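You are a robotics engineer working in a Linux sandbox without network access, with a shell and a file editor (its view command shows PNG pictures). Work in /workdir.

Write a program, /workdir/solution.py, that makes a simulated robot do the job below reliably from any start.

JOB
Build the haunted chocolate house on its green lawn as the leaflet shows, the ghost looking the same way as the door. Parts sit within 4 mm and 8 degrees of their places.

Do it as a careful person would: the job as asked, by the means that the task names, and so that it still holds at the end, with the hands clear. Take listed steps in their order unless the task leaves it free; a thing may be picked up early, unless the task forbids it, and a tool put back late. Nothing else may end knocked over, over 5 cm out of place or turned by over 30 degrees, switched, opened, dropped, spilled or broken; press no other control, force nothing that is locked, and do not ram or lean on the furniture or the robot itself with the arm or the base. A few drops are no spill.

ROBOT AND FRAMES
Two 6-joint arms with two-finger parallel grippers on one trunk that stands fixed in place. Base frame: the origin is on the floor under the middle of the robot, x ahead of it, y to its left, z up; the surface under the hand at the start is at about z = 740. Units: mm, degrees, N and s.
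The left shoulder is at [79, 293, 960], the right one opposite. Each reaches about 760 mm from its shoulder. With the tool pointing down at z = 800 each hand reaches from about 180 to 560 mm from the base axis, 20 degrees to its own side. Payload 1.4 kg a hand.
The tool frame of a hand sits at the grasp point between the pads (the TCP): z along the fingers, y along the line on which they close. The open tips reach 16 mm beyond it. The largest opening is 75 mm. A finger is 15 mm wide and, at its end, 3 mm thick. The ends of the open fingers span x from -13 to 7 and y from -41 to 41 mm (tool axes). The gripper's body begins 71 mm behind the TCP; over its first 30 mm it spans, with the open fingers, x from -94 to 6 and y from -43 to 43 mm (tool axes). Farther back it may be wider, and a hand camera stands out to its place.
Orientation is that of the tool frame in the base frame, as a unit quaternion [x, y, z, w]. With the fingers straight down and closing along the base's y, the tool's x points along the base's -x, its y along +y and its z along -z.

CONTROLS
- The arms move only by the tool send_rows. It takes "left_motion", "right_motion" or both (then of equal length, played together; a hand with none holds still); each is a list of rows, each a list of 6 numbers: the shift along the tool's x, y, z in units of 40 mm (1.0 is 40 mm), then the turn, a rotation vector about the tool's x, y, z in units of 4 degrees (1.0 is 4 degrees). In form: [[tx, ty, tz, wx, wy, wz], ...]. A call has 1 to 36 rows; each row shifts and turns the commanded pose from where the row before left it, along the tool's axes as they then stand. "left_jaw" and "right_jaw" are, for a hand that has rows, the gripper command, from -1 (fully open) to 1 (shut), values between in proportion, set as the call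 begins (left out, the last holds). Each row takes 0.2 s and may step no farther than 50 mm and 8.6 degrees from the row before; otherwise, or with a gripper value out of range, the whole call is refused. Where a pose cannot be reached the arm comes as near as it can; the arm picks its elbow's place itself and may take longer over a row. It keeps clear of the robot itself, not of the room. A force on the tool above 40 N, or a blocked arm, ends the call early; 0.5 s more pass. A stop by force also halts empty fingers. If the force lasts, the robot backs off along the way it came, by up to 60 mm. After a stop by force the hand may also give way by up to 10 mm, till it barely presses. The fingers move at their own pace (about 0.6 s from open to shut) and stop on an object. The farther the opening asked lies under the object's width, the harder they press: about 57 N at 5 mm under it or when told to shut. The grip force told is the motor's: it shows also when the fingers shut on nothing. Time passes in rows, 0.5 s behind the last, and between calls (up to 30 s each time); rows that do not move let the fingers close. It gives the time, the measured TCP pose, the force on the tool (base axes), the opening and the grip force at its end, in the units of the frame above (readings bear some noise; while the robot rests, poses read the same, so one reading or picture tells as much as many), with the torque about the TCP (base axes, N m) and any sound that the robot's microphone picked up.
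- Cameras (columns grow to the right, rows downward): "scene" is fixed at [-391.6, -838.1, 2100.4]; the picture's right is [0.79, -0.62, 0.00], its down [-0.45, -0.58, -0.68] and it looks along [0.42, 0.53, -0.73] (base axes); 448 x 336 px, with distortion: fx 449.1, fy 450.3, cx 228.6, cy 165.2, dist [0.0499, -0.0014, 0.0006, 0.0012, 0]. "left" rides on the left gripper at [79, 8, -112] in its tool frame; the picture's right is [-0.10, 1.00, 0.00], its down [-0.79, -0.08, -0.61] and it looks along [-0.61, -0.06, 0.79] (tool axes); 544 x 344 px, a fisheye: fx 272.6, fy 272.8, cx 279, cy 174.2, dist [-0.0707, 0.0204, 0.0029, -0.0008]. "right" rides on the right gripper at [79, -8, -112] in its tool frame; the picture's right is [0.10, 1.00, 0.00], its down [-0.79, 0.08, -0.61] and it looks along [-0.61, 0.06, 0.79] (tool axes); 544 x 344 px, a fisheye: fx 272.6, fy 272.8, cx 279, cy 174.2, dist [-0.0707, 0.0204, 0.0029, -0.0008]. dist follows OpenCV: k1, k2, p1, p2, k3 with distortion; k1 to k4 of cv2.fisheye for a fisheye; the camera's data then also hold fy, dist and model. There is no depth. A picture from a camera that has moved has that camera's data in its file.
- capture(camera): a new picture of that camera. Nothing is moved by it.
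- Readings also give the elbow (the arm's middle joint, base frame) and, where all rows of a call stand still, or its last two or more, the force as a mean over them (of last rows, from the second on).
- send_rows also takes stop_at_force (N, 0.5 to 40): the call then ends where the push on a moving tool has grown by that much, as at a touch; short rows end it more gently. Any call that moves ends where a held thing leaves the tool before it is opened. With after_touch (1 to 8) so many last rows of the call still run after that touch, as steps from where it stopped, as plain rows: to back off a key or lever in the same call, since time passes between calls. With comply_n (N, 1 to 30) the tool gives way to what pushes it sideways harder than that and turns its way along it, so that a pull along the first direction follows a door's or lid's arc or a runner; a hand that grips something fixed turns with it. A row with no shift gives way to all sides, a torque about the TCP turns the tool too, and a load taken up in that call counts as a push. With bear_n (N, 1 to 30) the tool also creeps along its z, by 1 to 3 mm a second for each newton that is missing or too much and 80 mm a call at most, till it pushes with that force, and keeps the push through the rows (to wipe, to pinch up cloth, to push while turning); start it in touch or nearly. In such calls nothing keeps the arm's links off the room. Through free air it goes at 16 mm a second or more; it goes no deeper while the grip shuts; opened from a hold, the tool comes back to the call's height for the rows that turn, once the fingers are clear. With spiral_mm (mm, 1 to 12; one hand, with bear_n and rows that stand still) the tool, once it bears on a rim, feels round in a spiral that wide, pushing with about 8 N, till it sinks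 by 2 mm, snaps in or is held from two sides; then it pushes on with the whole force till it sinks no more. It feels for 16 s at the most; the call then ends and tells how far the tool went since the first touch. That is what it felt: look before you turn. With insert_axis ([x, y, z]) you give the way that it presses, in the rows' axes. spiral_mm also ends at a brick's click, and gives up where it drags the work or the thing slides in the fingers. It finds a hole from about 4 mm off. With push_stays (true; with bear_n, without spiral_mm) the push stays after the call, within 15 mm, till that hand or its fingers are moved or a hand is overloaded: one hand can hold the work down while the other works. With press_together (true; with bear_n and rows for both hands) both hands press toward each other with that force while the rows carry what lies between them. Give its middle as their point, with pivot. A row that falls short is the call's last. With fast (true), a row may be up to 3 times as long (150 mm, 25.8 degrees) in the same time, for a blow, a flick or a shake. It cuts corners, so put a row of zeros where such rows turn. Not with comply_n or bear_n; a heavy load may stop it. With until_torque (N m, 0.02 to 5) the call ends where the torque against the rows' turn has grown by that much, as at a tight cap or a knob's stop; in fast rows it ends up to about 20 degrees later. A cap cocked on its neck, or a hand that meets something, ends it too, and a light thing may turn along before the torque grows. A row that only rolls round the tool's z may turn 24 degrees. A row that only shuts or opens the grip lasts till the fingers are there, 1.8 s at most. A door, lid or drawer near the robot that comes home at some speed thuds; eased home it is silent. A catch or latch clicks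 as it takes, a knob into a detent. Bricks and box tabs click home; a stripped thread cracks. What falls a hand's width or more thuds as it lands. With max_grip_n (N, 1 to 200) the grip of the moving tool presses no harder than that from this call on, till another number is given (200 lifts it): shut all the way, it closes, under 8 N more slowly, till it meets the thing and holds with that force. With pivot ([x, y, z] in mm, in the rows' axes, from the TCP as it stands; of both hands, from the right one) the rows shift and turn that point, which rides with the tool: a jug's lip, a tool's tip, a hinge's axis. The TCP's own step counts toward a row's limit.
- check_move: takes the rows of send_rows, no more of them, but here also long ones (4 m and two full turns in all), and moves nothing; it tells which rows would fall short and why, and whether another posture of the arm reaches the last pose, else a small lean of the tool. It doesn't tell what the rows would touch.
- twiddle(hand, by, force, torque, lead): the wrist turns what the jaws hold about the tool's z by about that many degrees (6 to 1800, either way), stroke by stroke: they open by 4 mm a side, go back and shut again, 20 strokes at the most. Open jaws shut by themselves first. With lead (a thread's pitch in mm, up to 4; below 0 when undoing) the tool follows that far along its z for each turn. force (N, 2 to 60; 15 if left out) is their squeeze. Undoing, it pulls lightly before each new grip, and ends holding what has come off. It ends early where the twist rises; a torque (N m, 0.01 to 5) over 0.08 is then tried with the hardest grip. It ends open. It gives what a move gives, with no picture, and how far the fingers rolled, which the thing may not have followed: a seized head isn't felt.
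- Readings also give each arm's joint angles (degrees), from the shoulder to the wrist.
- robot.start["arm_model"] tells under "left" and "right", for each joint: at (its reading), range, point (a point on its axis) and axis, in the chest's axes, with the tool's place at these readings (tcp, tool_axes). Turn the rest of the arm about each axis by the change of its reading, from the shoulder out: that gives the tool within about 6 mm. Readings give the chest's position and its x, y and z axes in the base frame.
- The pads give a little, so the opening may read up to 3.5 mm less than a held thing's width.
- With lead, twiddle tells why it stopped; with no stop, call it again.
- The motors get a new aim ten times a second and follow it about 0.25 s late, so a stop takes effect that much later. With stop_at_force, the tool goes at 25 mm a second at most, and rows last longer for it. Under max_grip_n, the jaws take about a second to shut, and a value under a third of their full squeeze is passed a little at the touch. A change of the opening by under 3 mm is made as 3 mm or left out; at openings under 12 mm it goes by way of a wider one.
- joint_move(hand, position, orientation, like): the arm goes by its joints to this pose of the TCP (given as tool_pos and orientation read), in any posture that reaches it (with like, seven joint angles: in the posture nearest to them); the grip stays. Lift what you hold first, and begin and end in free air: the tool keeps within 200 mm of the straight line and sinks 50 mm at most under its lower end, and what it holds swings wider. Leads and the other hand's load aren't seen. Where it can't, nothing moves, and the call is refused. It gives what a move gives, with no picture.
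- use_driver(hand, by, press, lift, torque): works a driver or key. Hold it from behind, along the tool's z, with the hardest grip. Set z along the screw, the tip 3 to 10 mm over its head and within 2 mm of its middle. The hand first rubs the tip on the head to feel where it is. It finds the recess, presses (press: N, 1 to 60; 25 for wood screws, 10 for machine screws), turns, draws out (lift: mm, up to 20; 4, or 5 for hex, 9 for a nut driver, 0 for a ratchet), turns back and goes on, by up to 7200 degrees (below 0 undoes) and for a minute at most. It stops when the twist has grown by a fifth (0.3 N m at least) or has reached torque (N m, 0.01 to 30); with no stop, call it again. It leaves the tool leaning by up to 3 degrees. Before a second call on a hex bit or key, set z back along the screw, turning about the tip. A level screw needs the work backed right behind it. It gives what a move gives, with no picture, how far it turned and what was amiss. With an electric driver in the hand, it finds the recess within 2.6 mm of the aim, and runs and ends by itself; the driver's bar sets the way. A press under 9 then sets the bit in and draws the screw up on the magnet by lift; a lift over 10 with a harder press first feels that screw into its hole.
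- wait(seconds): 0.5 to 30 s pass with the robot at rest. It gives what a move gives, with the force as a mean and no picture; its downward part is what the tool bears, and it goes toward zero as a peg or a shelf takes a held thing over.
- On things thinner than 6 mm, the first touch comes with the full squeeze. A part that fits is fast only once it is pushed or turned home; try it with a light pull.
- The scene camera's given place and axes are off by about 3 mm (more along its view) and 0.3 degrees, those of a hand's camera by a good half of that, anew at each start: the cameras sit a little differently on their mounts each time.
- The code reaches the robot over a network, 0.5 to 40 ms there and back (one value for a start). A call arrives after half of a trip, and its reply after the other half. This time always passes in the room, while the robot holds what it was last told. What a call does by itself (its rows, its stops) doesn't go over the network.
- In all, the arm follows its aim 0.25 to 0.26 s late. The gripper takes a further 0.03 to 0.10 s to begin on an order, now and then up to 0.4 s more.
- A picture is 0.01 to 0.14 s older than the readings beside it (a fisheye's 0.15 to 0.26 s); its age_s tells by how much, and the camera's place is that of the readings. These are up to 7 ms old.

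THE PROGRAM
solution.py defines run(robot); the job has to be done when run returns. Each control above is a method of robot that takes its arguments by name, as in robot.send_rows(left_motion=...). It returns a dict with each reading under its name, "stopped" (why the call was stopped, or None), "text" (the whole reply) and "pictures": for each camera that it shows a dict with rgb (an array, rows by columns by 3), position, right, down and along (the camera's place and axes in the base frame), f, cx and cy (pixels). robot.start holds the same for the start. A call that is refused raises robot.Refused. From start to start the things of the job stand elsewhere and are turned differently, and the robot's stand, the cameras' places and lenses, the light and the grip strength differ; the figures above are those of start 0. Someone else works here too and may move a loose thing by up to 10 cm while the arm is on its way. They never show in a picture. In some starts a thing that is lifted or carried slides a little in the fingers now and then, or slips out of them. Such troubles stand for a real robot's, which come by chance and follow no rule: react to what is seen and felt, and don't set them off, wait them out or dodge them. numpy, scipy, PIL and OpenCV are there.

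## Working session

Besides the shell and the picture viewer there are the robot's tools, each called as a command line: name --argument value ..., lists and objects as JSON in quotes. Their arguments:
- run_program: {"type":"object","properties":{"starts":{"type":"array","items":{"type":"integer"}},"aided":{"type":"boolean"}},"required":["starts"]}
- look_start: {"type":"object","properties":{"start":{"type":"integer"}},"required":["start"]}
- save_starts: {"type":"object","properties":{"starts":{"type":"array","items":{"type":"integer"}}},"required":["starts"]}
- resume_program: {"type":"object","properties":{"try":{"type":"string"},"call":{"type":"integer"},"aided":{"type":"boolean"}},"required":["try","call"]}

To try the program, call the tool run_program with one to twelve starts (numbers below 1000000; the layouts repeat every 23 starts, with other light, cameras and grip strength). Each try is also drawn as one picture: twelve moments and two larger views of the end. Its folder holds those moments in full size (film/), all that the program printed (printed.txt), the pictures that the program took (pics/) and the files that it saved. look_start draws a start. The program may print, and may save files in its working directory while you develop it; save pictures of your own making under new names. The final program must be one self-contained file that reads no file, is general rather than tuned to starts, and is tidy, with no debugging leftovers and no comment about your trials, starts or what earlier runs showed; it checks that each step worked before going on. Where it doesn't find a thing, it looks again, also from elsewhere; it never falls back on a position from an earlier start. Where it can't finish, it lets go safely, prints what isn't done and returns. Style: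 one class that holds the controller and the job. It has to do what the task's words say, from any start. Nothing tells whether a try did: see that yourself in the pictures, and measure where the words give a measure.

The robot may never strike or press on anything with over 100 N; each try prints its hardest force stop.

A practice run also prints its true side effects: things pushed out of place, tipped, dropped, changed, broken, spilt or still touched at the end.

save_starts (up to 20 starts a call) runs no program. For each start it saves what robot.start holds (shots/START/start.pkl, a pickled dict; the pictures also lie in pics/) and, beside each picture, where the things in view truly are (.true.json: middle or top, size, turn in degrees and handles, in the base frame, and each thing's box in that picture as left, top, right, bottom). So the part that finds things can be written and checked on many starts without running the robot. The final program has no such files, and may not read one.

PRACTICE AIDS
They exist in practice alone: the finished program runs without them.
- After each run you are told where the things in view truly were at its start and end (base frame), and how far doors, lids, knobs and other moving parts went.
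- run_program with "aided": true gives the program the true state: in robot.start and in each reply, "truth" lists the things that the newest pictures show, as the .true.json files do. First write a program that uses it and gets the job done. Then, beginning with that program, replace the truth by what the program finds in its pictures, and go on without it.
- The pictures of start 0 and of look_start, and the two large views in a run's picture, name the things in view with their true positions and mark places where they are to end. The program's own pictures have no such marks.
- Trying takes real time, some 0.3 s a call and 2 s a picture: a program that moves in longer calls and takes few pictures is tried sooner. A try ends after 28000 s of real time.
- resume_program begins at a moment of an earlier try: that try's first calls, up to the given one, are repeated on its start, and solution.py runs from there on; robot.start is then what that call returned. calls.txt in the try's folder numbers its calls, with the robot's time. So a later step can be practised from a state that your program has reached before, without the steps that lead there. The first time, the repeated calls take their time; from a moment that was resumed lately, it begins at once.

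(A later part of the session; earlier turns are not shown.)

```bash
cd /workdir && cat src/p4.py | sed -n 1,340p
```

```text
    # ------------------------------------------------------------ looking about

    def viewpoints(self, arm, spot, distance):
        """Postures that show a spot in the open part of an arm's picture, each with its cost, heading and lean."""
        headings, leans = (grid.ravel() for grid in np.meshgrid(np.arange(0, 360, 15.0), np.arange(-30, 46, 7.5)))
        sight = apply(arm.mount, distance * unit(np.array([0, -0.27, 1])))[0]
        joints = self.joints_for(arm, shift(*spot) @ turn(Z, headings) @ turn(Y, -leans) @ DOWN @ shift(*-sight))
        room = joint_room(joints)
        costs = 10 / room.clip(1) + length(joints - arm.joints) / 200
        return tuple(values[room > 4] for values in (joints, costs, headings, leans))

    def look_at(self, spot, distance, heading=None, lean=0.0):
        """Takes a picture of a spot, if possible looking towards this heading. Returns None if no hand gets there."""
        options = []
        for arm in self.arms.values():
            joints, costs, headings, leans = self.viewpoints(arm, spot, distance)
            costs += np.abs(leans - lean) / 20 + 0.6 * arm.parked + 9 * bool(arm.held)
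            if heading is not None:
                costs += np.abs((headings - heading + 180) % 360 - 180) / 30
            options += zip(costs, itertools.repeat(arm), joints)
        obstacles = self.obstacles()
        clear = ((arm, joints) for _, arm, joints in sorted(options, key=lambda option: option[0])
                 if self.clearance(arm, joints[None], OPEN, obstacles, self.load(arm))[0] > 26)
        for arm, joints in itertools.islice(clear, 0, 15, 7):
            if self.attempt(self.travel, arm, joints, None if arm.held else OPEN):
                return self.look(arm)
        return None

    def watch(self, arm, goal, ways):
        """Has the free arm watch from the side while this one brings its thing to a goal and leaves by these ways."""
        watcher, thing = self.arms[OTHER[arm.hand]], arm.held
        tool, spot = goal @ np.linalg.inv(thing.pose), apply(goal, thing.shape.middle)[0]
        there, *leaving = (self.body(arm, self.joints_for(arm, shift(*way) @ tool)) for way in (np.zeros(3), *ways))
        joints, costs, _, leans = map(np.concatenate, zip(*(self.viewpoints(watcher, spot, distance)
                                                            for distance in (220, 280, 350, 440))))
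        eyes = (self.tool_at(watcher, joints) @ watcher.mount)[:, :3, 3]
        marks = apply(goal, thing.shape.corners[(thing.shape.corners @ BEARINGS.T).argmax(0)])
        sights = marks + (eyes[:, None] - marks) * np.linspace(0.03, 0.75, 25)[:, None, None, None]
        worth = (distances(self.obstacles() + there, sights) > 0).all(0).mean(1)
        worth *= 0.25 + np.abs(unit(eyes - spot) @ tool[:3, 1])
        costs += np.abs(leans - 25) / 40 - 4 * np.log(worth / length(eyes - spot) + 1e-6)
        working = grown(sum(leaving, there), ARMS_APART)
        obstacles = self.obstacles() + working + self.other_arm(watcher)
        clear = (posture for posture in joints[np.argsort(costs)]
                 if self.clearance(watcher, posture[None], OPEN, obstacles)[0] > 20)
        for posture in itertools.islice(clear, 5):
            if self.route(watcher, self.posture(watcher), posture, working)[0] >= 0:
                if self.attempt(self.travel, watcher, posture, OPEN, False):
                    self.watcher, thing.doubt = watcher, 1.0
                    return
        self.park(watcher)

    def survey(self):
        """Looks over the whole table, from other sides too while a thing is missing."""
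        views = [self.make_view(arm, self.robot.start['pictures'][arm.hand]) for arm in self.arms.values()]
        for view in views:
            self.calibrate(view)
        wanted = [self.lawn, self.block, *(thing for thing in self.things if thing.kind in LOOSE)]
        for swing in (0, 50, -50):
            for x, y, heading in SURVEY:
                views.append(self.look_at((x, y, TABLE), 350, heading + swing, 15 * (x > 500)))
            views = [view for view in views if view]
            for thing in wanted:
                if thing.pose is None:
                    self.seek(thing, views)
            if all(thing.pose is not None for thing in wanted):
                break
        memory = self.remember()
        self.seek(self.leaflet, views)
        pose = self.leaflet.pose
        self.restore(memory)
        self.leaflet.pose = pose
        self.find_edge(views)

    @staticmethod
    def astray(thing):
        """Whether a thing has fallen, or the fingers keep missing it."""
        return thing.dropped is not None or thing.misses >= 2

    def find(self, thing):
        """Looks for a thing that is not where it was: first near its last place, then all over the table."""
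        last = thing.dropped if thing.dropped is not None else self.place(thing)[:2, 3] if self.known(thing) else None
        spots = [] if last is None else [(*last, heading) for heading in (0, 80, -80)]
        standing = thing.kind in TRAYS or thing.kind in LOOSE and not self.astray(thing)
        views, studied, former = [], [], (thing.parent, thing.pose)
        for x, y, heading in spots + [(x, y, heading + swing) for swing in (25, -25) for x, y, heading in SURVEY]:
            view = self.look_at((x, y, TABLE), 400 if thing is self.lawn else 330, heading)
            views = views[-2:] + [view] if view else views
            if view and (self.stays(view, thing) or standing and self.seek(thing, views)
                         or len(views) == 3 and thing.kind not in TRAYS and self.study(thing, views, studied)):
                thing.dropped, thing.missed, thing.misses = None, False, 0
                return True
        self.reset(thing, *former, spread(1, 1, 0.5, 0.5, 0.5, 1))
        thing.missed, thing.misses = False, 0
        return False

    def stays(self, view, thing):
        """Whether a view shows a part in the slot or hole where it was last known to be."""
        if thing.parent is None or thing.misses >= 2:
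            return False
        self.track(view, thing)
        return thing.support >= 0.65 and thing.shown >= 12

    def study(self, part, views, studied):
        """Looks closely at a spot where these views show a part's colours, unless it has been studied already.

        Returns whether the part was found there, or at its seat.
        """
        if part.kind in FOOT and self.known(part.base) and self.seek_at_seat(part, views):
            return True
        part.parent = part.pose = None
        score, pose = self.lies_shown(part, [self.clues(view, part) for view in views])[0]
        self.take_readings(self.reply)
        spot = apply(pose, part.shape.middle)[0]
        if score < 0.12 or any(length(spot - other) < 30 for other in studied):
            return False
        studied.append(spot)
        close = [self.look_at(spot, 170 + 1.2 * part.shape.radius, heading, 8) for heading in (-110, 0, 110)]
        close = [view for view in close if view]
        if not self.seek_fallen(part, (views + close)[-3:]):
            return False
        if self.upright(part) and part.pose[2, 3] < TABLE + 3:
            self.suppose(part, on_table(part.pose), 1.5)
        return True

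    def inspect(self, parts, view=None):
        """Measures how parts stand on the lawn, from other sides too till each has shown well and in its place.

        A part that the pictures don't show where they should is looked for.
        """
        absences = {part.number: 0 for part in parts}
        for heading in (None, 'inward', 55, -55, 0):
            if not view:
                spot = np.mean([apply(self.place(part), part.shape.middle)[0] for part in parts], 0)
                x, y = self.goals(self.roof)[0, :2, 3] - spot[:2]
                view = self.look_at(spot, 300, np.degrees(np.arctan2(y, x)) if heading == 'inward' else heading, 20)
            for part in parts if view and not self.lawn.missed else ():
                self.track(view, part)
                absences[part.number] += part.shown >= 12 and part.support < 0.4
                if part.shown >= 20 and part.support >= 0.55:
                    absences[part.number] = -9
                    parts = [other for other in parts if other is not part or not self.seated(part)]
            if not parts:
                return
            view = None
        for part in parts:
            part.missed = False
            if absences[part.number] >= 2:
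                self.find(part)

    def find_face(self, ghost):
        """Looks at the ghost from several sides till its face has shown well."""
        for swing in (0, 0, 120, -120, 60, -60, 180):
            if ghost.face.max() > 1.5:
                return
            pose = self.place(ghost)
            front = pose @ turn(Z, FACINGS[ghost.face.argmax()] if ghost.face.max() > 0.2 else swing)
            self.look_at(pose[:3, 3] + [0, 0, 35], 190, np.degrees(np.arctan2(front[1, 1], front[0, 1])), 22)
            if ghost.missed:
                raise RuntimeError('the ghost is not where it was')

    # ------------------------------------------------------------ handling

    def root(self, thing):
        return thing if thing.parent is None or self.in_hand(thing) else self.root(thing.parent)

    def nudged(self, thing):
        """Allows for a small shift of whatever a thing stands in."""
        if thing is not None:
            self.loosen(self.root(thing), spread(1, 1, 0, 0, 0, 0.5))

    def take(self, plan):
        """Goes to a thing step by step, making sure that it is still there, and grips it."""
        arm, thing, grasp, way, giver = plan.arm, plan.thing, plan.grasp, plan.way, self.holder()
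        root, planned = self.root(thing), self.place(thing) @ grasp.pose

        def aim(share):
            tool = self.place(thing) @ grasp.pose
            change = as_step(between(planned, tool))
            if root.missed or length(change[:3]) > 16 or length(change[3:]) > 8:
                raise RuntimeError(f'the {root.kind} is not where it was')
            return shift(*(share * way)) @ tool @ shift(z=grasp.sink * (share == 0))

        def failure(words):
            self.loosen(root, self.slack(root))
            for other in thing.grasps:
                other.failures += 0.7 * (other.point == grasp.point) + 0.3 * (other is grasp)
            return RuntimeError(f'the fingers {words} the {thing.kind}')

        thing.misses += 1
        thing.halts += 1
        self.travel(arm, self.joints_for(arm, aim(1)), plan.gap, alone=not giver)
        self.look(arm)
        above = ((apply(self.place(thing), thing.shape.corners) - planned[:3, 3]) @ unit(way)).max() + 23
        tolerance = 1.2 if grasp.sink else 4, (plan.gap - grasp.width) / 8, 4
        self.lead(arm, lambda: aim(np.clip(above / length(way), 0.1, 0.8)), tolerance)
        lag = self.slide(arm, aim(0), 0.3, pressing=True)
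        thing.halts = 0
        if length(lag[:3]) > 5 + grasp.sink:
            raise failure('met')
        self.look(arm)
        if length(between(aim(0), self.place(arm.tool))[:3, 3]) > 6 + grasp.sink / 2:
            raise failure('are not at')
        self.play(arm, [self.posture(arm)], 0.0, pressing=True, max_grip_n=DRAG_GRIP if thing.kind in TRAYS else GRIP)
        self.nudged(None if giver else thing.parent)
        if not -4.5 < arm.gap - grasp.width < 4:
            self.play(arm, [self.posture(arm)], plan.gap, pressing=True)
            raise failure('missed')
        thing.origin, thing.misses = None if giver else (thing.parent, thing.pose), 0
        self.hand_over(thing, arm.tool)
        arm.held, arm.grasp = thing, grasp
        if giver:
            giver.held = None
        loose = np.array([1, 0, 1, grasp.pinch, 1, thing.kind in ROUND or grasp.pinch])
        thing.pose = as_pose(as_step(thing.pose @ grasp.pose) * loose) @ np.linalg.inv(grasp.pose)
        axes, askew = adjoint(np.linalg.inv(thing.pose)), self.askew(grasp)
        doubt = spread(0.6, 0.4 * askew, 0.6, 0.6 * askew, 0.7, 0.6 * askew)
        self.renew(thing, axes * loose @ np.linalg.inv(axes), axes @ doubt @ axes.T)

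    def shove(self, plan):
        """Pushes a fallen part along with the shut fingertips."""
        arm, part = plan.arm, plan.thing
        pushed = shift(*plan.push) @ self.place(part)
        self.mind_block()
        self.travel(arm, self.joints_for(arm, shift(*plan.way) @ plan.start), 0.0)
        self.look(arm)
        self.lead(arm, lambda: shift(*0.3 * plan.way) @ plan.start, (2, 2, 1.2))
        part.dropped = apply(pushed, part.shape.middle)[0, :2]
        if length(self.slide(arm, plan.start, 0.3, pressing=True)[:3]) > 6:
            raise RuntimeError(f'the fingers met the {part.kind}')
        self.reset(part, None, pushed, spread(6, 6, 6, 6, 6, 6))
        self.slide(arm, shift(*plan.push) @ plan.start, 0.2, pressing=True)
        self.slide(arm, shift(*-6 * unit(plan.push)) @ self.place(arm.tool), 0.3, pressing=True)
        self.leave(arm)

    def pass_over(self, giver):
        """Offers the held part to the other hand, which takes it by a proper grasp. Returns whether they can meet."""
        thing = giver.held
        self.leave(giver)
        self.loosen(thing, self.slack(thing))
        self.look(giver)
        plan = self.meeting(giver, thing, self.present_grasp(giver))
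        if not plan:
            return False
        self.travel(giver, plan.posture)
        self.loosen(thing, self.slack(thing))
        self.look(giver)
        plan.way = (self.place(thing) @ plan.grasp.pose)[:3, :3] @ WITHDRAWAL[-1, :3, 3]
        try:
            self.take(plan)
        except RuntimeError:
            plan.grasp.failures += 1
            self.withdraw(plan.arm)
            raise
        self.play(giver, [self.posture(giver)], min(giver.grasp.width + 12, OPEN), pressing=True)
        self.withdraw(giver)
        self.loosen(thing, self.slack(thing) / 4)
        self.look(giver)
        self.park(giver)
        return True

    def withdraw(self, arm):
        """Draws an empty hand straight back if it is near the other one."""
        near = length(self.place(arm.tool)[:3, 3] - self.place(self.arms[OTHER[arm.hand]].tool)[:3, 3])
        if near < 90:
            self.relax(arm)
            self.slide(arm, self.place(arm.tool) @ shift(z=min(near / 2 - 85, -45)), 0.4)

    @staticmethod
    def present_grasp(arm):
        return Record(pose=np.linalg.inv(arm.held.pose), width=arm.grasp.width, spare=arm.grasp.spare)

    def check_hold(self, arm):
        """Makes sure that what a hand holds is still between its fingers. A plate may fall back into its slot."""
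        thing = arm.held
        if thing and arm.gap < arm.grasp.width - min(5.5, 0.7 * arm.grasp.width):
            self.hand_over(thing, None)
            arm.held, thing.missed = None, True
            if thing.kind not in TRAYS:
                thing.dropped = apply(thing.pose, thing.shape.middle)[0, :2]
                racked = thing.origin and thing.origin[0] is self.block
                self.reset(thing, *(thing.origin if racked else (None, None)), spread(0.5, 0.5, 0.5, 2, 1, 0.5))
            raise RuntimeError(f'the {thing.kind} slipped out')

    def look_holding(self, arm):
        """Looks at the held thing and its surroundings, first from the side if the other arm watches."""
        thing = arm.held
        self.loosen(thing, self.slack(thing) / 400)
        watched = bool(self.watcher and self.look(self.watcher)) and thing.shown >= 20 and thing.support > 0.5
        self.look(arm, trusting=watched and not self.lawn.missed)
        self.check_hold(arm)

    def carry(self, arm, base, seats):
        """Brings the held thing over the best of its seats on a base (None: the table). Returns that seat."""
        thing = arm.held
        self.leave(arm)
        grasp = self.present_grasp(arm)
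        berths = [(self.berth(arm, thing, self.place(base) @ seat, grasp, True), seat) for seat in seats]
        berth, seat = min((pair for pair in berths if pair[0]), key=lambda pair: pair[0].cost, default=(None, None))
        if not berth:
            return None
        over = shift(*berth.loaded) @ shift(z=RISE) @ self.place(base) @ seat
        self.travel(arm, self.joints_for(arm, over @ grasp.pose))
        if base:
            self.watch(arm, self.place(base) @ seat, [berth.empty])
        self.look_holding(arm)
        return seat

    def site(self, base, seat):
        """The pose of a seat in the room, as long as its base shows where it should."""
        if base and self.root(base).missed:
            raise RuntimeError('the lawn is not where it was')
        return self.place(base) @ seat

    def insert(self, arm, base, seat):
        """Dips one end of the tab or peg into its hole, leads it to the hole's side, rights it and lets it down."""
        thing = arm.held
        (choices, steep), depth = foot_ends(thing.kind, np.linalg.inv(thing.pose)), FOOT[thing.kind][1]

        def ends(end, steps):
            """Poses of the foot's low end for steps: along and across the hole, height over its rim, lean."""
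            return np.array([self.site(base, seat) @ end @ shift(along, across, depth + height) @ turn(Y, tilt)
                             for along, across, height, tilt in steps])

        def postures(end, steps):
            return self.joints_for(arm, ends(end, steps) @ np.linalg.inv(thing.pose @ end))

        def press(steps, home=()):
            """Goes through steps of the low end, then of the whole part from its seat. Returns its pose from there."""
            poses = [self.site(base, seat) @ as_pose(step) @ np.linalg.inv(thing.pose) for step in home]
            rows = [*(postures(end, steps) if steps else ()), *(self.joints_for(arm, pose) for pose in poses)]
            self.play(arm, rows + rows[-1:], pressing=True)
            self.nudged(base)
            self.look_holding(arm)
            return between(self.site(base, seat), self.place(thing))

        down, aside, jams = np.array([0, 0, -1, 0, 0, 0]), 0.0, np.zeros(2)
        for _ in range(5):
            rooms = self.dip_room(arm, thing, self.site(base, seat), self.present_grasp(arm))
```

```bash
cd /workdir && cat src/p4.py | sed -n 340,660p
```

```text
            rooms = self.dip_room(arm, thing, self.site(base, seat), self.present_grasp(arm))
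            if rooms.max() < -1:
                break
            choice = np.argmax(rooms.clip(max=6) + rooms / 100 - jams)
            end, lean = choices[choice], steep
            if thing.rightings >= 2:  # righting it a little before the dip takes up the wrist's play
                self.slide(arm, ends(end, [(-7, 0, 9, steep)])[0] @ np.linalg.inv(thing.pose @ end), 0.4)
                lean = 0.65 * steep
            self.lead(arm, lambda: ends(end, [(-2.5, aside, 4, lean)])[0], (1.5, 0.8, 1.8), end)
            pose = press([(-2.5, aside + wag, height, lean) for wag, height in DIP_STEPS])
            _, across, height = between(end, pose @ end)[:3, 3] - [0, 0, depth]
            if height < -2:
                thing.rightings += 1
                pose = press([(along, aside, -4, lean) for along in (-1, 0.5, 2, 3)]
                             + [(3, aside, -4, tilt) for tilt in np.linspace(lean, 0, 5)[1:]]
                             + [(2, aside, -6, 0), (1, aside, -8, 0)], [0 * down, 3 * down])
                for push, lowest, highest in ((4, 0.8, depth), (7, 1.5, depth - 3), (10, 1.8, depth - 3)):
                    if lowest < pose[2, 3] < highest:
                        pose = press([], WIGGLE + push * down)
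                if pose[2, 3] < 2.5 and length(pose[:2, 3]) < 3.5:
                    return
                jams[choice] += 1
            else:
                aside = np.clip(aside - 0.5 * across, -1.5, 1.5)
            self.relax(arm)
            self.slide(arm, shift(z=np.clip(depth + 8 - pose[2, 3], 8, 18)) @ self.place(arm.tool), 0.15)
            self.nudged(base)
            self.look_holding(arm)
        raise RuntimeError(f'the {thing.kind} did not go in')

    def set_down(self, arm, base, seat):
        """Lowers the held thing onto the table, or the roof to just over the gables: pressed, it would slide."""
        stages = ((4, (1.5, 0.8, 2.5)), (0.8, (1.5, 1.3, 1))) if base else ((4, 3),)
        for height, tolerance in (RISE, 4), *stages:
            self.lead(arm, lambda: shift(z=height) @ self.site(base, seat), tolerance)
        if not base:
            self.slide(arm, shift(z=-2) @ seat @ np.linalg.inv(arm.held.pose), 0.1, pressing=True)

    def let_go(self, arm, base=None, seat=None):
        thing = arm.held
        gap, _ = self.opening(arm, thing, self.place(thing), self.present_grasp(arm))
        self.attempt(self.relax, arm)
        self.attempt(self.play, arm, [self.posture(arm)], gap, True)
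        if not arm.held:
            return
        self.hand_over(thing, base)
        arm.held = None
        if thing.kind in FOOT and base:
            turned = as_step(between(seat, thing.pose))[5] * (thing.kind in ROUND)
            self.reset(thing, base, seat @ turn(Z, turned), spread(0.4, 0.4, 0.8, 2, 0.7, 0.5))
        elif base:
            self.reset(thing, base, seat @ shift(y=between(seat, thing.pose)[1, 3]), spread(0.6, 1.5, 0.5, 0.4, 1, 0.4))
        elif self.upright(thing):
            self.suppose(thing, on_table(thing.pose), 3.0)
        else:
            self.loosen(thing, self.slack(thing))
        self.attempt(self.leave, arm)
        if base:
            walls = [part for part in self.family(base) if COVERS.get(part.kind) == 'roof']
            self.inspect(walls if 'gable' in thing.kind else [thing], self.watcher and self.look(self.watcher))
        else:
            self.look(arm)

    # ------------------------------------------------------------ the job

    @staticmethod
    def alike(thing, pose):
        """All poses in which a thing looks as it does in this one."""
        step = {'door gable': 360, 'ghost': 360}.get(thing.kind, 15 if thing.kind in ROUND else 180)
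        return pose @ turn(Z, np.arange(0, 360, step))

    def seats(self, part):
        """All poses on its base in which a part stands right."""
        facing = FACINGS[part.face.argmax()] if part.kind == 'ghost' else 0
        return self.alike(part, shift(*part.spot[:3]) @ turn(Z, part.spot[3] - facing))

    def goals(self, part):
        return self.place(part.base) @ self.seats(part)

    def leeway(self, part):
        """How far a part may stand off its seat. A roof that creeps along its ridge is put right at the end."""
        if part is not self.roof or self.tower.parent is not self.lawn:
            return 3.2
        return 2.4 if self.ghost.parent is self.lawn else 9.0

    def seated(self, part):
        for seat in self.seats(part) if part.parent is part.base and not part.missed else ():
            miss = between(seat, part.pose)
            turned = as_step(miss)[3:] * [1, 1, part.kind not in ROUND or part.kind == 'ghost']
            moved = np.maximum(apply(miss, part.shape.middle)[0] - part.shape.middle, (-FAR, -FAR, -1))
            if length(moved) < self.leeway(part) and length(turned) < (4.5 if part is self.ghost else 5.5):
                return True
        return False

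    def stands(self, thing):
        """Poses on the table with free room for a thing and the fingers."""
        headings = range(0, {'ghost': 360, 'door gable': 360}.get(thing.kind, 1 if thing.kind in ROUND else 180), 30)
        poses = np.array([shift(x, y, TABLE) @ turn(Z, heading)
                          for x in range(240, 601, 40) for y in range(-400, 481, 40) for heading in headings])
        return poses[self.table_room(thing, poses, (1, 0.7, 0.35)) > 30]

    def hand_on(self, thing, limit=np.inf):
        """Sets a part down where a hand can take it on to its place within a cost. Returns whether it did."""
        goals = self.goals(thing)
        stands, costs = self.stands(thing), [grasp.cost for grasp in thing.grasps]
        resting = self.strain(thing, stands)
        there = (resting + self.strain(thing, [self.place(thing)], costs)).min(1)
        placing = resting + self.strain(thing, goals[:1], self.grasp_costs(thing, goals[0]))
        ranks = there + placing.reshape(len(stands), 2, -1).min(2).T
        best = sorted((rank[k], k) for rank in ranks for k in np.argsort(rank)[:6] if rank[k] < HOPELESS)
        for stand in stands[[k for _, k in best]]:
            onward = self.plan(thing, [stand], goals, 6)
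            if onward and onward.cost > limit:
                break
            plan = onward and self.plan(thing, [self.place(thing)], self.alike(thing, stand))
            if plan:
                self.take(plan)
                self.put(plan.arm, None, self.alike(thing, stand))
                return True
        return False

    def put(self, arm, base, seats):
        """Puts the held thing on one of these seats; failing that upright on the table, or there as it hangs."""
        thing, seat = arm.held, self.carry(arm, base, seats)
        hanging = DOWN @ thing.pose
        low = apply(hanging, thing.shape.corners)[:, 2].min()
        for attitude in np.eye(4), shift(*-apply(hanging, thing.shape.middle)[0, :2], -low) @ hanging:
            if seat is None:
                base, stands = None, self.alike(thing, self.stands(thing)[:, None]).reshape(-1, 4, 4) @ attitude
                rooms = joint_room(self.joints_for(arm, stands @ np.linalg.inv(thing.pose)))
                seat = self.carry(arm, None, stands[np.argsort(-rooms)[:60:2]])
        if seat is not None:
            (self.insert if base and thing.kind in FOOT else self.set_down)(arm, base, seat)
            self.let_go(arm, base, seat)
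        elif not self.pass_over(arm):
            raise RuntimeError(f'there is no place for the {thing.kind}')

    def drag(self, tray, path):
        """Slides a tray along as much of a path as one hand can. Returns whether it did."""
        counts = {int(np.ceil(share * len(path))) for share in (1, 0.8, 0.6, 0.45, 0.3)}
        for count in sorted(counts - {1}, reverse=True):
            plan = self.plan(tray, path[:count - 1], path[count - 1:count], 5)
            if plan:
                arm = plan.arm
                self.take(plan)
                if tray is self.block:
                    self.mind_block()
                tools = path[:count] @ np.linalg.inv(tray.pose)
                tools[:, 2, 3] = self.place(arm.tool)[2, 3] + 1
                postures = np.vstack([self.posture(arm), self.joints_for(arm, tools[1:])])
                try:
                    lag = self.play(arm, self.paced(arm, postures, 0.3), pressing=True)
                    if length(lag[:3]) > 5:
                        beyond = shift(*tools[-1, :3, :3] @ -lag[:3] * [1, 1, 0]) @ tools[-1]
                        self.slide(arm, beyond, 0.3, pressing=True)
                finally:
                    if arm.held:
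                        self.let_go(arm)
                return True
        tray.attempts += len(path) > 1
        return False

    def shift_lawn(self, staying=-DRAG_COST):
        """Drags the lawn if the steps left are much easier elsewhere. Returns whether it did."""
        blocks = np.array([shift(-pull) @ self.block.pose for pull in (0, 50, 100)])

        def cost_at(lawns):
            rims = apply(lawns, rim(self.lawn.shape) + [0, 0, 9])
            apart = np.transpose([distances([(self.block.shape, block)], rims).min(1) for block in blocks])
            pulling = HOPELESS * (apart < [0, 12, 12]) + [0, DRAG_COST, DRAG_COST + 0.5]
            return (self.effort(lawns, blocks) + pulling).min(1)

        return self.drag(self.lawn, self.drag_path(self.lawn, cost_at, staying))

    def mind_block(self):
        """Notes where the block stands before the hands first move it."""
        if self.block_home is None:
            self.block_home = self.place(self.block)

    def draw_block_near(self):
        """Drags the block to where the gables are within reach. Returns whether it did."""
        path = self.drag_path(self.block, lambda blocks: self.effort([self.lawn.pose], blocks)[0])
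        return self.drag(self.block, path)

    def put_block_back(self):
        """Drags the block back if it stands far from where it stood. Returns whether it did."""
        def away(poses):
            return length(apply(poses, rim(self.block.shape)) - apply(self.block_home, rim(self.block.shape))).mean(-1)

        return (self.block_home is not None and away(self.block.pose) > 30
                and self.drag(self.block, self.drag_path(self.block, lambda blocks: away(blocks) / 4)))

    def fetch_early(self):
        """Brings a loose part nearer if the house would later bar the way to it. Returns whether it did."""
        memory, barred = self.remember(), None
        for part in self.parts:
            if part.parent is None and part.pose is not None and not part.attempts:
                barred = barred if self.plan(part, [part.pose], [part.pose], 6) else part
            part.parent, part.pose = part.base, self.seats(part)[0]
        self.restore(memory)
        if barred:
            barred.attempts += 1
        return barred and self.known(barred.base) and self.hand_on(barred)

    def ease(self, part, cost):
        """Moves the block, the lawn or a part itself so that its step costs less. Returns whether it did."""
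        if part.kind in LOOSE:
            eased = self.hand_on(part, cost - HANDING_ON)
        else:
            eased = (part.parent is self.block and self.draw_block_near() or self.shift_lawn()
                     or self.hand_on(part, cost - 2 * HANDING_ON))
        return eased or cost == np.inf and self.shift_lawn(HOPELESS)

    def pass_on(self, arm):
        """Goes on with a part that a hand still holds. One that the other hand keeps missing is laid back."""
        part = arm.held
        if part.misses >= 2 and part.origin:
            self.put(arm, None, [self.place(part.origin[0]) @ part.origin[1]])
        elif not (arm.grasp.pinch and self.pass_over(arm)):
            unsure = part.kind == 'ghost' and part.face.max() < 0.5
            self.put(arm, part.base, [] if unsure else self.seats(part))

    def recover(self, part, plan):
        """Picks up a fallen part, by the given plan if there is no pinch, or else pushes it into the open."""
        plan = self.rescue(part) or plan
        if plan:
            self.take(plan)
            part.face = np.zeros(len(FACINGS))
            return
        plan = self.freeing(part)
        if not plan:
            part.misses += 1
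            raise RuntimeError(f'no hand can pick up the {part.kind}')
        self.shove(plan)

    def advance(self, part):
        """Does the next move that brings a part nearer to its place."""
        arm = self.holder()
        for thing in (self.lawn,) if arm else (self.lawn, part if self.astray(part) else self.root(part)):
            if (thing.pose is None or thing.missed or self.astray(thing)) and not self.find(thing):
                part.attempts += 5
                raise RuntimeError(f'the {thing.kind} is not to be seen')
        if arm:
            return self.pass_on(arm)
        for thing in self.things:
            if thing.parent is None and thing.missed:
                self.find(thing)
        if part.parent is part.base:
            self.inspect([part])
            if self.seated(part) or part.parent is not part.base:
                return
            for cover in self.parts:
                if cover.kind == COVERS.get(part.kind) and cover.parent is cover.base:
                    return self.hand_on(cover)
        upright, bare = self.upright(part), len(self.family(self.lawn)) == 1
        if upright and bare and (self.shift_lawn() or self.fetch_early()):
            return
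        if upright and 'gable' not in part.kind and self.put_block_back():
            return
        if part.kind == 'ghost' and upright:
            self.find_face(part)
        plan = (upright or part.kind != 'ghost') and self.plan(part, [self.place(part)], self.goals(part))
        cost = plan.cost if plan else np.inf
        if not upright and cost > AWKWARD + 4:
            self.recover(part, plan)
        elif not (upright and cost > AWKWARD and self.ease(part, cost)):
            if not plan:
                raise RuntimeError(f'no hand can bring the {part.kind} to its place')
            self.take(plan)
            self.put(plan.arm, part.base, self.seats(part))

    def parts_left(self):
        return [part for part in self.parts if not self.seated(part)]

    def check_house(self):
        """Measures the finished house anew: every part, and the way that the ghost looks."""
        for part in self.parts:
            self.loosen(part, self.slack(part) / 25)
        self.inspect(self.parts)
        if self.ghost.parent is self.lawn:
            self.ghost.face *= 0.3 / max(self.ghost.face.max(), 0.3)
            self.find_face(self.ghost)

    def attempt(self, action, *arguments):
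        """Does something that may go wrong; then the hands stop pressing. Returns whether it went well."""
        try:
            action(*arguments)
            return True
        except (RuntimeError, ValueError, self.robot.Refused) as trouble:
            print('Trouble:', trouble)
        for arm in self.arms.values():
            if length(between(arm.command, self.read_tool(arm.hand))[:3, 3]) > 6 and action != self.relax:
                self.attempt(self.relax, arm)
        return False

    def clear_hands(self):
        """Sets down what the hands still hold and takes them out of the way."""
        for arm in self.arms.values():
            if arm.held:
                self.put(arm, None, [])
        for arm in sorted(self.arms.values(), key=lambda arm: arm is not self.watcher):
            self.park(arm)

    def build(self):
        self.attempt(self.survey)
        for _ in range(5):
            while self.parts_left() and self.parts_left()[0].attempts < ATTEMPTS:
                part = self.parts_left()[0]
                part.attempts += 1
                self.attempt(self.advance, part)
            if self.parts_left() or self.attempt(self.check_house) and not self.parts_left():
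                break
        any(self.attempt(self.clear_hands) for _ in range(3))
        if self.parts_left():
            print('Not done:', ', '.join(part.kind for part in self.parts_left()))


def run(robot):
    Builder(robot).build()
```

```bash
cd /workdir && export OMP_NUM_THREADS=1 OPENBLAS_NUM_THREADS=1; ./build.sh dev; time python3 a3.py
```

```text
343 [-0.   0.   1.5 -0.   0.   0. ] [ 3.5 -8.8 63.8] 0/0 z1.5
347 [ 0.  -0.1  1.5  0.1 -0.   0. ] [-0.8 -0.3 18.3] 71/24 z1.5 71/24 z1.5 78/41 z-0.0
351 [ 0.  -0.   1.5  0.3 -0.  -0.1] [ 3.1  0.1 16.6] 75/24 z1.5 75/24 z1.5 67/39 z0.1
355 [ 0.  -0.   1.5  0.3 -0.   0.1] [ 3.5  2.1 11.7] 59/41 z1.5 59/41 z1.5 51/41 z0.6 80/25 z-8.8 65/23 z-19.2
359 [ 0.   0.   1.5  0.4  0.  -0. ] [1.2 3.3 9.1] 78/40 z1.5 78/40 z1.5 84/25 z-1.9
363 [ 0.   0.1  1.4  0.5  0.1 -0. ] [0.9 5.2 9. ] 72/40 z1.4 72/40 z1.4 84/25 z-2.6
367 [ 0.   0.1  1.4  0.5  0.  -0. ] [0.6 6.8 8.8] 79/28 z1.4 79/28 z1.4 87/23 z-0.3
371 [ 0.   2.9 -0.3  5.   0.  -0.1] [ 0.2 11.2  6.7] 83/23 z1.3 83/23 z1.3 100/21 z-0.3
376 [ 0.2  0.5 -4.1  3.  -0.2  0.1] [ 2.3 10.1 17.9] 81/26 z-4.1 81/26 z-4.1 80/25 z-4.2
380 [ 0.1  0.2 -4.9  2.9 -0.2  0.1] [ 0.3 -0.7 15.5] 92/24 z-4.9
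384 [ 0.1  0.1 -5.2  2.8 -0.2  0. ] [-1.5 -1.1 17.2] 83/24 z-5.2 83/24 z-5.2 80/25 z-5.5
388 [ 0.1  0.1 -5.8  2.9 -0.2 -0. ] [-2.1 -0.5 10.4] 96/24 z-5.8
393 [ 0.1  0.  -5.8  2.8 -0.2 -0. ] [-2.4 -0.1 18.6] 85/26 z-5.8 85/26 z-5.8 88/25 z-5.2
397 [ 0.1 -0.  -6.1  2.8 -0.2 -0. ] [-0.7 -0.3 16.4] 92/25 z-6.1
401 [ 0.  -0.1 -6.4  2.9 -0.2 -0.1] [-2.3  0.5 17.9] 88/26 z-6.4
405 [ 0.  -0.  -6.7  3.  -0.2 -0.1] [-2.4 -1.4 10.3] 92/25 z-6.7
409 [ 0.1  0.2 -6.7  3.4 -0.2 -0. ] [-0.7  1.   0.3] 78/41 z-6.7 78/41 z-6.7 80/40 z-7.7
real	0m6.341s
user	0m6.139s
sys	0m0.200s
```

```bash
cd /workdir && sed -n 1,330p src/p2.py
```

```text
# ---------------------------------------------------------------- the job

RACK = (('tombstone', -28, -96), ('tombstone', 28, -96), ('side wall', 0, -48), ('side wall', 0, 0),
        ('door gable', 0, 48), ('moon gable', 0, 96))
LOOSE = ('roof', 'tower', 'spire', 'ghost', 'pumpkin')
TRAYS = ('lawn', 'block')
POINTED = ('spire', 'ghost', 'pumpkin')
ROUND = ('tower', *POINTED)
LEAFLET_AREA, LEAFLET_FOOT = ((620, 960), (-200, 480)), 650
SURVEY = ((560, -330, -20), (330, -330, 20), (330, -60, 30), (580, -60, 20),
          (580, 170, -20), (330, 170, -30), (380, 430, 40), (580, 420, -10))

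# The leaflet's steps: each part with its place (x, y, z, heading) on the lawn; the spire's is on the tower.
STEPS = (('side wall', (-76, 22, 6, 90)), ('side wall', (26, 22, 6, 90)), ('moon gable', (-25, 63, 6, 0)),
         ('door gable', (-25, -19, 6, 0)), ('roof', (-25, 22, 66, 0)), ('tower', (80, 32, 6, 0)),
         ('spire', (0, 0, 109, 0)), ('tombstone', (-54, -60, 6, 0)), ('tombstone', (-96, -60, 6, 0)),
         ('pumpkin', (28, -56, 6, 0)), ('ghost', (88, -48, 6, 0)))

# What has to come off again before a part can be put right.
COVERS = {'side wall': 'roof', 'moon gable': 'roof', 'door gable': 'roof', 'tower': 'spire'}

# Half the width and the depth of each tab or peg.
FOOT = {'side wall': (26, 10), 'moon gable': (40, 10), 'door gable': (40, 10), 'tombstone': (13, 10),
        'tower': (20, 10), 'spire': (13.5, 9), 'ghost': (14, 10), 'pumpkin': (11, 10)}

# Grasps: the grasp point, the hand's headings, the width between the pads, the most that they may open beyond it
# and a cost. A tray is pinched by the web between two of its holes, or between a hole and its side.
FACES, EDGES, ALL_ROUND = (0, 180), (90, 270), range(0, 360, 15)
GRASPS = {
    'side wall': [((0, 0, 54), FACES, 8, 24, 0), ((-14, 0, 54), FACES, 8, 24, 0.6), ((14, 0, 54), FACES, 8, 24, 0.6),
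                  ((0, 0, 54), EDGES, 72, 3, 4)],
    'moon gable': [((0, 0, 88), FACES, 8, 24, 0)],
    'door gable': [((0, 0, 88), FACES, 8, 24, 0)],
    'tombstone': [((0, 0, 38), FACES, 8, 24, 0), ((0, 0, 47), FACES, 8, 24, 0.7),
                  ((0, 0, 36), EDGES, 30, 24, 0.2)],
    'roof': [((0, 0, 81), EDGES, 19, 24, 0), ((0, 0, 87), FACES, 19, 24, 0.5),
             ((0, 0, 86), (45, 225), 26.5, 24, 1.5), ((0, 0, 86), (135, 315), 26.5, 24, 1.5)],
    'tower': [((0, 0, 100), ALL_ROUND, 40, 24, 0)],
    'spire': [((0, 0, 22), ALL_ROUND, 46, 24, 0)],
    'ghost': [((0, 0, 33), ALL_ROUND, 31, 24, 0), ((0, 0, 43), ALL_ROUND, 29.5, 24, 1.5)],
    'pumpkin': [((0, 0, 31), ALL_ROUND, 39.5, 24, 0)],
    'block': [((0, -24, 18), FACES, 39, 5, 0)],
    'lawn': [((46, 32, 16), EDGES, 31, 5, 0.3), ((-54, -39.5, 16), FACES, 32, 5, 0.6),
             ((84.3, -11.6, 16), (5.7, 185.7), 49, 17, 0), ((56.5, -52.2, 16), (97.6, 277.6), 39.4, 12, 0.5),
             ((-96, -74.7, 16), FACES, 20.5, 5, 0.8), ((88, -72.7, 16), FACES, 24.6, 14, 0.8),
             ((112.7, -48, 16), EDGES, 24.6, 14, 0.8)],
}
LEANS = range(-72, 73, 8)

# Pinches for a part that has fallen over: the point, the line along which the fingers close and the width there.
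GABLE_PINCHES = [((side * x, 0, z), (0, 1, 0), 8) for side in (-1, 1) for x, z in ((42, 24), (38, 66))]
PINCHES = {
    'side wall': [((0, 0, 32), (0, 0, 1), 64), ((-14, 0, 32), (0, 0, 1), 64), ((14, 0, 32), (0, 0, 1), 64),
                  *(((x, 0, z), (0, 1, 0), 8) for x in (-24, 24) for z in (22, 52))],
    'moon gable': GABLE_PINCHES, 'door gable': GABLE_PINCHES,
    'tombstone': [((0, 0, 15), (1, 0, 0), 30), ((0, 0, 24), (1, 0, 0), 30), ((0, 0, 9), (0, 1, 0), 8)],
    'roof': [((side * x, y, z), (0.67 * side, 0, 0.74), 5) for side in (-1, 1)
             for x, y, z in ((55.5, 0, 11.7), (37, -42, 28.5), (37, 42, 28.5))],
    'tower': [((0, 0, 55), (1, 0, 0), 40), ((0, 0, 35), (1, 0, 0), 40)],
    'spire': [((0, 0, 13), (1, 0, 0), 46)],
    'ghost': [((0, 0, 15), (1, 0, 0), 33), ((0, 0, 26), (1, 0, 0), 30)],
    'pumpkin': [((0, 0, 22), (1, 0, 0), 39.5), ((0, 0, 23), (0.9, 0, 0.44), 38.5), ((0, 0, 23), (0.9, 0, -0.44), 38.5)],
}
# Poses in which a hand may offer a thing to the other one.
MEETINGS = np.tile(np.eye(4), (5000, 1, 1))
MEETINGS[:, :3, :3] = Rotation.random(len(MEETINGS), random_state=0).as_matrix()
MEETINGS[:, :3, 3] = np.random.default_rng(0).uniform((300, -220, 850), (520, 220, 1020), (len(MEETINGS), 3))
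# The ways along which a fallen part may be pushed, and the tool's poses about its fingertips meanwhile.
PUSHES = turn(Z, np.arange(0, 360, 15))[:, None, :3, 0] * np.arange(0, 81, 8)[:, None]
PUSHERS = np.vstack(turn(Z, np.arange(0, 360, 30))[:, None] @ turn(Y, [-45, -22, 0, 22, 45]) @ DOWN @ shift(z=-16))
WITHDRAWAL = np.array([shift(z=-z) for z in (0, 10, 22, 38, 58, 85)])
GRIP, DRAG_GRIP = 30.0, 45.0
HOPELESS, AWKWARD, HANDING_ON, DRAG_COST = 40.0, 10.0, 3.0, 2.5
RISE, DIP, WEB_DEPTH, FREE_AIR, ARMS_APART = 14.0, 5.0, 7.5, 16.0, 14.0
DIP_STEPS = np.c_[np.sin(np.arange(1, 13) * np.pi / 3) * np.linspace(1.2, 2.4, 12), np.linspace(2.5, -4, 12)]
WIGGLE = np.array([(0, 2, 0, 0, 0, 1), (-2, 0, 0, 0, -1, 0), (0, -2, 0, 0, 0, -1), (2, 0, 0, 0, 1, 0),
                   (0, 1, 0, 0, 0, -1), (-1, 0, 0, 0, 1, 0), (0, -1, 0, 0, 0, 1), (1, 0, 0, 0, -1, 0),
                   (0, 0, 0, 0, 0, 0)])
ATTEMPTS = 24
WAY_STEPS = np.array([0, 7, 15, 25, 36, 50, 65, 82, 100, 125])
AROUND = turn(Z, np.arange(0, 360, 30))[:, :3, 0]
BEARINGS = box((-1, 0, 1), (-1, 1), (-1, 0.3, 2))
# How far the shoulder lifts at the start and at the end of a way, and how steeply.
ARCHES = [(0, 0, 1)] + [(*lifts, steepness) for steepness in (1, 3) for lifts in
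                        ((10, 10), (22, 10), (10, 22), (22, 22), (36, 22), (22, 36), (36, 36), (55, 55))]
READY, PARKED = np.array([[0.0, 5.0, 85.0, 65.0, 90.0, 0.0], [-55.0, -15.0, 115.0, 80.0, 90.0, 0.0]])
# The shifts (x, y, heading) that a tray may be dragged by, and the cost of a step to a neighbouring one.
MOVES = np.stack(np.mgrid[-280:81:20, -240:241:20, -180:181:10], -1)
SPARSE_MOVES = ~(MOVES % (40, 40, 20)).any(-1) | (np.abs(MOVES) <= (20, 20, 10)).all(-1)
MOVE_COST = length(np.stack(np.mgrid[-1:2, -1:2, -1:2], -1) * [0.12, 0.12, 0.15])
ROW = np.array([40, 40, 40, 4, 4, 4])

FACE = np.array([(-5.5, -13, 42.4), (5.5, -13, 42.4), (0, -14.7, 32.4)])
FACINGS = np.arange(-180, 180, 1.0)
DRIFT = np.array([1.5, 1.5, 1.5, 0.24, 0.24, 0.24])
JOLT = np.array([4, 4, 4, 1, 1, 1])
CREEP = np.array([0, 0.2, 0, 0, 0, 0])
# Errors that all of a thing's outline shares: in its pose, in the width of its edges (pixels) and in its size.
OUTLINE_ERROR = np.array([0.12, 0.12, 0.12, 0.1, 0.1, 0.1, 0.3, 0.008])


def spread(*deviations):
    return np.diag(np.square(deviations, dtype=float))


def foot_ends(kind, tool):
    """The two ends of a tab or peg, either of which may go into the hole first, and the lean that lowers it by DIP."""
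    half = FOOT[kind][0]
    heading = np.degrees(np.arctan2(-tool[0, 1], tool[1, 1])) if kind in ROUND else 0
    return turn(Z, heading + np.array([0, 180])) @ shift(half), np.degrees(np.arcsin(min(DIP / (2 * half), 0.2)))


def on_table(pose):
    """The nearest pose that stands upright on the table."""
    return shift(*pose[:2, 3], TABLE) @ turn(Z, np.degrees(np.arctan2(pose[1, 0], pose[0, 0])))


def table_grid(area, stride):
    return np.stack(np.meshgrid(np.arange(*area[0], stride), np.arange(*area[1], stride), TABLE), -1).reshape(-1, 3)


def distinct(thing, scored, apart, count):
    """The best of some scored poses of a thing that differ from each other by this distance."""
    ends = thing.shape.middle + thing.shape.radius * np.array([(0, 0, 1), (0, 0, -1), (thing.kind not in ROUND, 0, 0)])
    chosen = []
    for score, pose in sorted(scored, key=lambda entry: -entry[0]):
        if all(length(apply(pose, ends) - apply(other, ends)).max() > apart for _, other in chosen):
            chosen.append((score, pose))
            if len(chosen) == count:
                break
    return chosen


def list_grasps(kind):
    """All grasps of a thing, with the tool's pose in its frame. On a tray the fingertips reach into its holes."""
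    grasps, tip = [], skin(gripper_bodies(0.0)[-1], 2.0)
    tools = turn(Y, LEANS) @ DOWN
    for tool, points in zip(tools, apply(tools, tip)) if kind in TRAYS else ():
        sunk = points[points[:, 2] < points[:, 2].min() + WEB_DEPTH]
        tool[:3, 3] = -(sunk[:, 0].min() + sunk[:, 0].max()) / 2, 0, -sunk[:, 2].max()
    for point, headings, width, spare, cost in GRASPS.get(kind, ()):
        for heading, (lean, tool) in itertools.product(headings, zip(LEANS, tools)):
            grasps.append(Record(point=point, pose=shift(*point) @ turn(Z, heading) @ tool, width=width, spare=spare,
                                 cost=cost + (lean / 35) ** 2 + (lean / 62) ** 8 + 9 * (kind in TRAYS and lean > 0),
                                 failures=0, pinch=False, sink=0))
    return grasps


class Builder:
    """Finds the parts, moves the arms and builds the house."""

    def __init__(self, robot):
        self.robot = robot
        self.reply = robot.start
        self.frames = []
        self.covariance = np.zeros((0, 0))
        self.arms = {hand: self.add_arm(hand) for hand in SIDE}
        self.watcher, self.resting, self.edge = None, True, 340.0
        self.things = []
        self.lawn, self.block, self.leaflet, self.tips = map(self.add_thing, (*TRAYS, 'leaflet', 'fingertips'))
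        for kind, x, y in RACK:
            self.add_thing(kind, self.block, shift(x, y, 8), spread(0.4, 0.4, 0.1, 0.4, 0.1, 0.3))
        for kind in LOOSE:
            self.add_thing(kind)
        self.parts, self.block_home = [], None
        for kind, spot in STEPS:
            part = next(thing for thing in self.things if thing.kind == kind and thing.spot is None)
            part.base, part.spot = self.parts[-1] if kind == 'spire' else self.lawn, spot
            self.parts.append(part)
        self.roof, self.tower, self.ghost = (next(part for part in self.parts if part.kind == kind)
                                             for kind in ('roof', 'tower', 'ghost'))

    # ------------------------------------------------------------ what is known: a tree of uncertain frames

    def add_frame(self, parent, pose, covariance, **more):
        size = len(self.covariance)
        frame = Record(parent=parent, pose=pose, span=slice(size, size + 6), arm=None)
        vars(frame).update(more)
        self.covariance = np.pad(self.covariance, (0, 6))
        self.covariance[frame.span, frame.span] = covariance
        self.frames.append(frame)
        return frame

    def add_arm(self, hand):
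        """An arm with its errors. At the start they leave the tool's place as it is read."""
        tool = self.read_tool(hand)
        arm = Record(hand=hand, command=tool, joints=arm_joints(hand, tool), offsets=np.zeros(6), held=None, grasp=None,
                     gap=self.reply[hand + '_finger_gap'], table=np.array([5.0, 0.26, -0.45], np.float32), parked=False)
        arm.mount = between(tool, self.camera_pose(self.reply['pictures'][hand]))
        arm.mount[:3, 3] = CAMERA_PLACE * [1, SIDE[hand], 1]
        arm.base = self.add_frame(None, np.eye(4), spread(3.5, 3.5, 3, 0.3, 0.7, 0.3))
        arm.chain = self.add_frame(arm.base, np.eye(4), spread(0.6, 1, 0.6, 3.2, 1.8, 1.8), arm=arm)
        arm.flange = self.add_frame(arm.chain, shift(1, 0, -3), spread(2.5, 2.5, 3.5, 0.4, 0.4, 0.4))
        arm.tool = self.add_frame(arm.flange, np.eye(4), spread(*DRIFT))
        arm.camera = self.add_frame(arm.tool, arm.mount, spread(1.4, 1.4, 1.8, 0.17, 0.17, 0.17))
        pose, rates = self.relative(None, arm.chain)
        change, first = np.eye(len(self.covariance)), arm.base.span.start
        change[first:first + 3, first + 3:] = -pose[:3, :3] @ rates[:3, first + 3:]
        self.covariance = change @ self.covariance @ change.T
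        return arm

    def add_thing(self, kind, parent=None, pose=None, covariance=0.0):
        thing = self.add_frame(
            parent, pose, covariance, kind=kind, number=len(self.things), shape=MODELS[kind], grasps=list_grasps(kind),
            base=None, spot=None,  # where a part belongs
            support=0.0, shown=0, missed=False,  # the share met of the points shown in the last picture
            origin=None, dropped=None, doubt=1.0,  # where a hand took it from, lost it, and how unsure its hold is
            attempts=0, misses=0, halts=0, rightings=0,  # how often its step, a grasp, an approach, its hole was tried
            face=np.zeros(len(FACINGS)))
        self.things.append(thing)
        return thing

    def read_tool(self, hand):
        pose = shift(*self.reply[hand + '_tool_pos'])
        pose[:3, :3] = Rotation.from_quat(self.reply[hand + '_orientation']).as_matrix()
        return pose

    @staticmethod
    def camera_pose(picture):
        pose = shift(*picture['position'])
        pose[:3, :3] = Rotation.from_matrix(np.array([picture[k] for k in ('right', 'down', 'along')]).T).as_matrix()
        return pose

    def locate(self, frame):
        """A frame's pose in the room, and the small step in the room's axes that each error gives it."""
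        if frame is None:
            return np.eye(4), np.zeros((6, len(self.covariance)))
        pose, rates = self.locate(frame.parent)
        if frame.arm:
            arm = frame.arm
            *joints, pose = pose @ np.array(arm_frames(arm.hand, arm.joints + arm.offsets))
            swings = [adjoint(joint)[:, 3 + axis] for joint, axis in zip(joints, JOINT_AXES)]
            rates[:, frame.span] = np.transpose(swings) * joint_signs(arm.hand)
        else:
            pose = pose @ frame.pose
            rates[:, frame.span] = adjoint(pose)
        return pose, rates

    def place(self, frame):
        if frame is None:
            return np.eye(4)
        own = arm_frames(frame.arm.hand, frame.arm.joints + frame.arm.offsets)[-1] if frame.arm else frame.pose
        return self.place(frame.parent) @ own

    def relative(self, base, frame):
        """A frame's pose in another, and the small step in its own axes that each error gives it."""
        (base_pose, base_rates), (pose, rates) = self.locate(base), self.locate(frame)
        return between(base_pose, pose), adjoint(np.linalg.inv(pose)) @ (rates - base_rates)

    def known(self, frame):
        return frame is None or (frame.pose is not None and self.known(frame.parent))

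    def family(self, thing):
        return [thing] + [member for child in self.things if child.parent is thing for member in self.family(child)]

    def correct(self, errors):
        for frame in self.frames:
            if frame.arm:
                frame.arm.offsets = frame.arm.offsets + errors[frame.span]
            elif frame.pose is not None and errors[frame.span].any():
                frame.pose = frame.pose @ as_pose(errors[frame.span])

    def remember(self):
        return ([(frame.parent, frame.pose) for frame in self.frames], [arm.offsets for arm in self.arms.values()],
                self.covariance.copy())

    def restore(self, memory):
        for frame, (parent, pose) in zip(self.frames, memory[0]):
            frame.parent, frame.pose = parent, pose
        for arm, offsets in zip(self.arms.values(), memory[1]):
            arm.offsets = offsets
        self.covariance = memory[2].copy()

    def loosen(self, frame, covariance):
        self.covariance[frame.span, frame.span] += covariance

    def renew(self, frame, kept, covariance):
        """Keeps a part of a frame's error, given as a matrix, and adds a new one."""
        self.covariance[frame.span] = kept @ self.covariance[frame.span]
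        self.covariance[:, frame.span] = self.covariance[:, frame.span] @ kept.T
        self.loosen(frame, covariance)

    def reset(self, frame, parent, pose, covariance):
        frame.parent, frame.pose = parent, pose
        self.renew(frame, np.zeros((6, 6)), covariance)

    def hand_over(self, thing, parent):
        """Makes a thing move with another frame from now on."""
        thing.pose, rates = self.relative(parent, thing)
        thing.parent = parent
        change = np.eye(len(self.covariance))
        change[thing.span] = rates
        self.covariance = change @ self.covariance @ change.T

    def follow(self, arm, joints):
        """Takes new joint readings. The part of the arm's error that holds for one posture fades as the arm moves.

        Even a short move takes up the play of the joints that bear no weight.
        """
        moved, arm.joints = length(joints - arm.joints), joints
        swing, *_, tool = arm_frames(arm.hand, joints)
        aside, play = np.r_[swing[:3, 1] @ tool[:3, :3], 0, 0, 0], 0.3 * (1 - np.exp(-moved))
        kept = np.exp(-moved / 60) * (np.eye(6) - play * (np.outer(aside, aside) + np.diag([0, 0, 0, 1, 1, 1])))
        arm.tool.pose = as_pose(kept @ as_step(arm.tool.pose))
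        self.renew(arm.tool, kept, spread(*DRIFT) - kept @ spread(*DRIFT) @ kept)

    def take_readings(self, reply):
        self.reply = reply
        for arm in self.arms.values():
            arm.gap = reply[arm.hand + '_finger_gap']
            self.follow(arm, arm_joints(arm.hand, self.read_tool(arm.hand)))

    def body(self, arm, joints):
        """An arm in a posture, as models with their poses."""
        frames = arm.base.pose @ np.array(arm_frames(arm.hand, joints + arm.offsets))
        frames[-1] = self.tool_at(arm, joints)
        return [(shape, frames[k]) for k, shape in LINKS.items()] + [(gripper(round(arm.gap)), frames[-1])]

    # ------------------------------------------------------------ seeing

    def make_view(self, arm, picture):
        """A picture with the odds of each colour, and the parts of the robot that may hide something in it."""
        other, camera = self.arms[OTHER[arm.hand]], self.place(arm.camera)
        screens = [(gripper(round(arm.gap)), self.place(arm.tool)), (ROBOT_TRUNK, np.eye(4)),
                   *self.body(other, other.joints)]
        rgb = picture['rgb'].astype(np.float32)
        view = Record(arm=arm, joints=arm.joints, lens=picture, rgb=rgb,
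                      screens=[(shape, between(camera, pose)) for shape, pose in screens])
```

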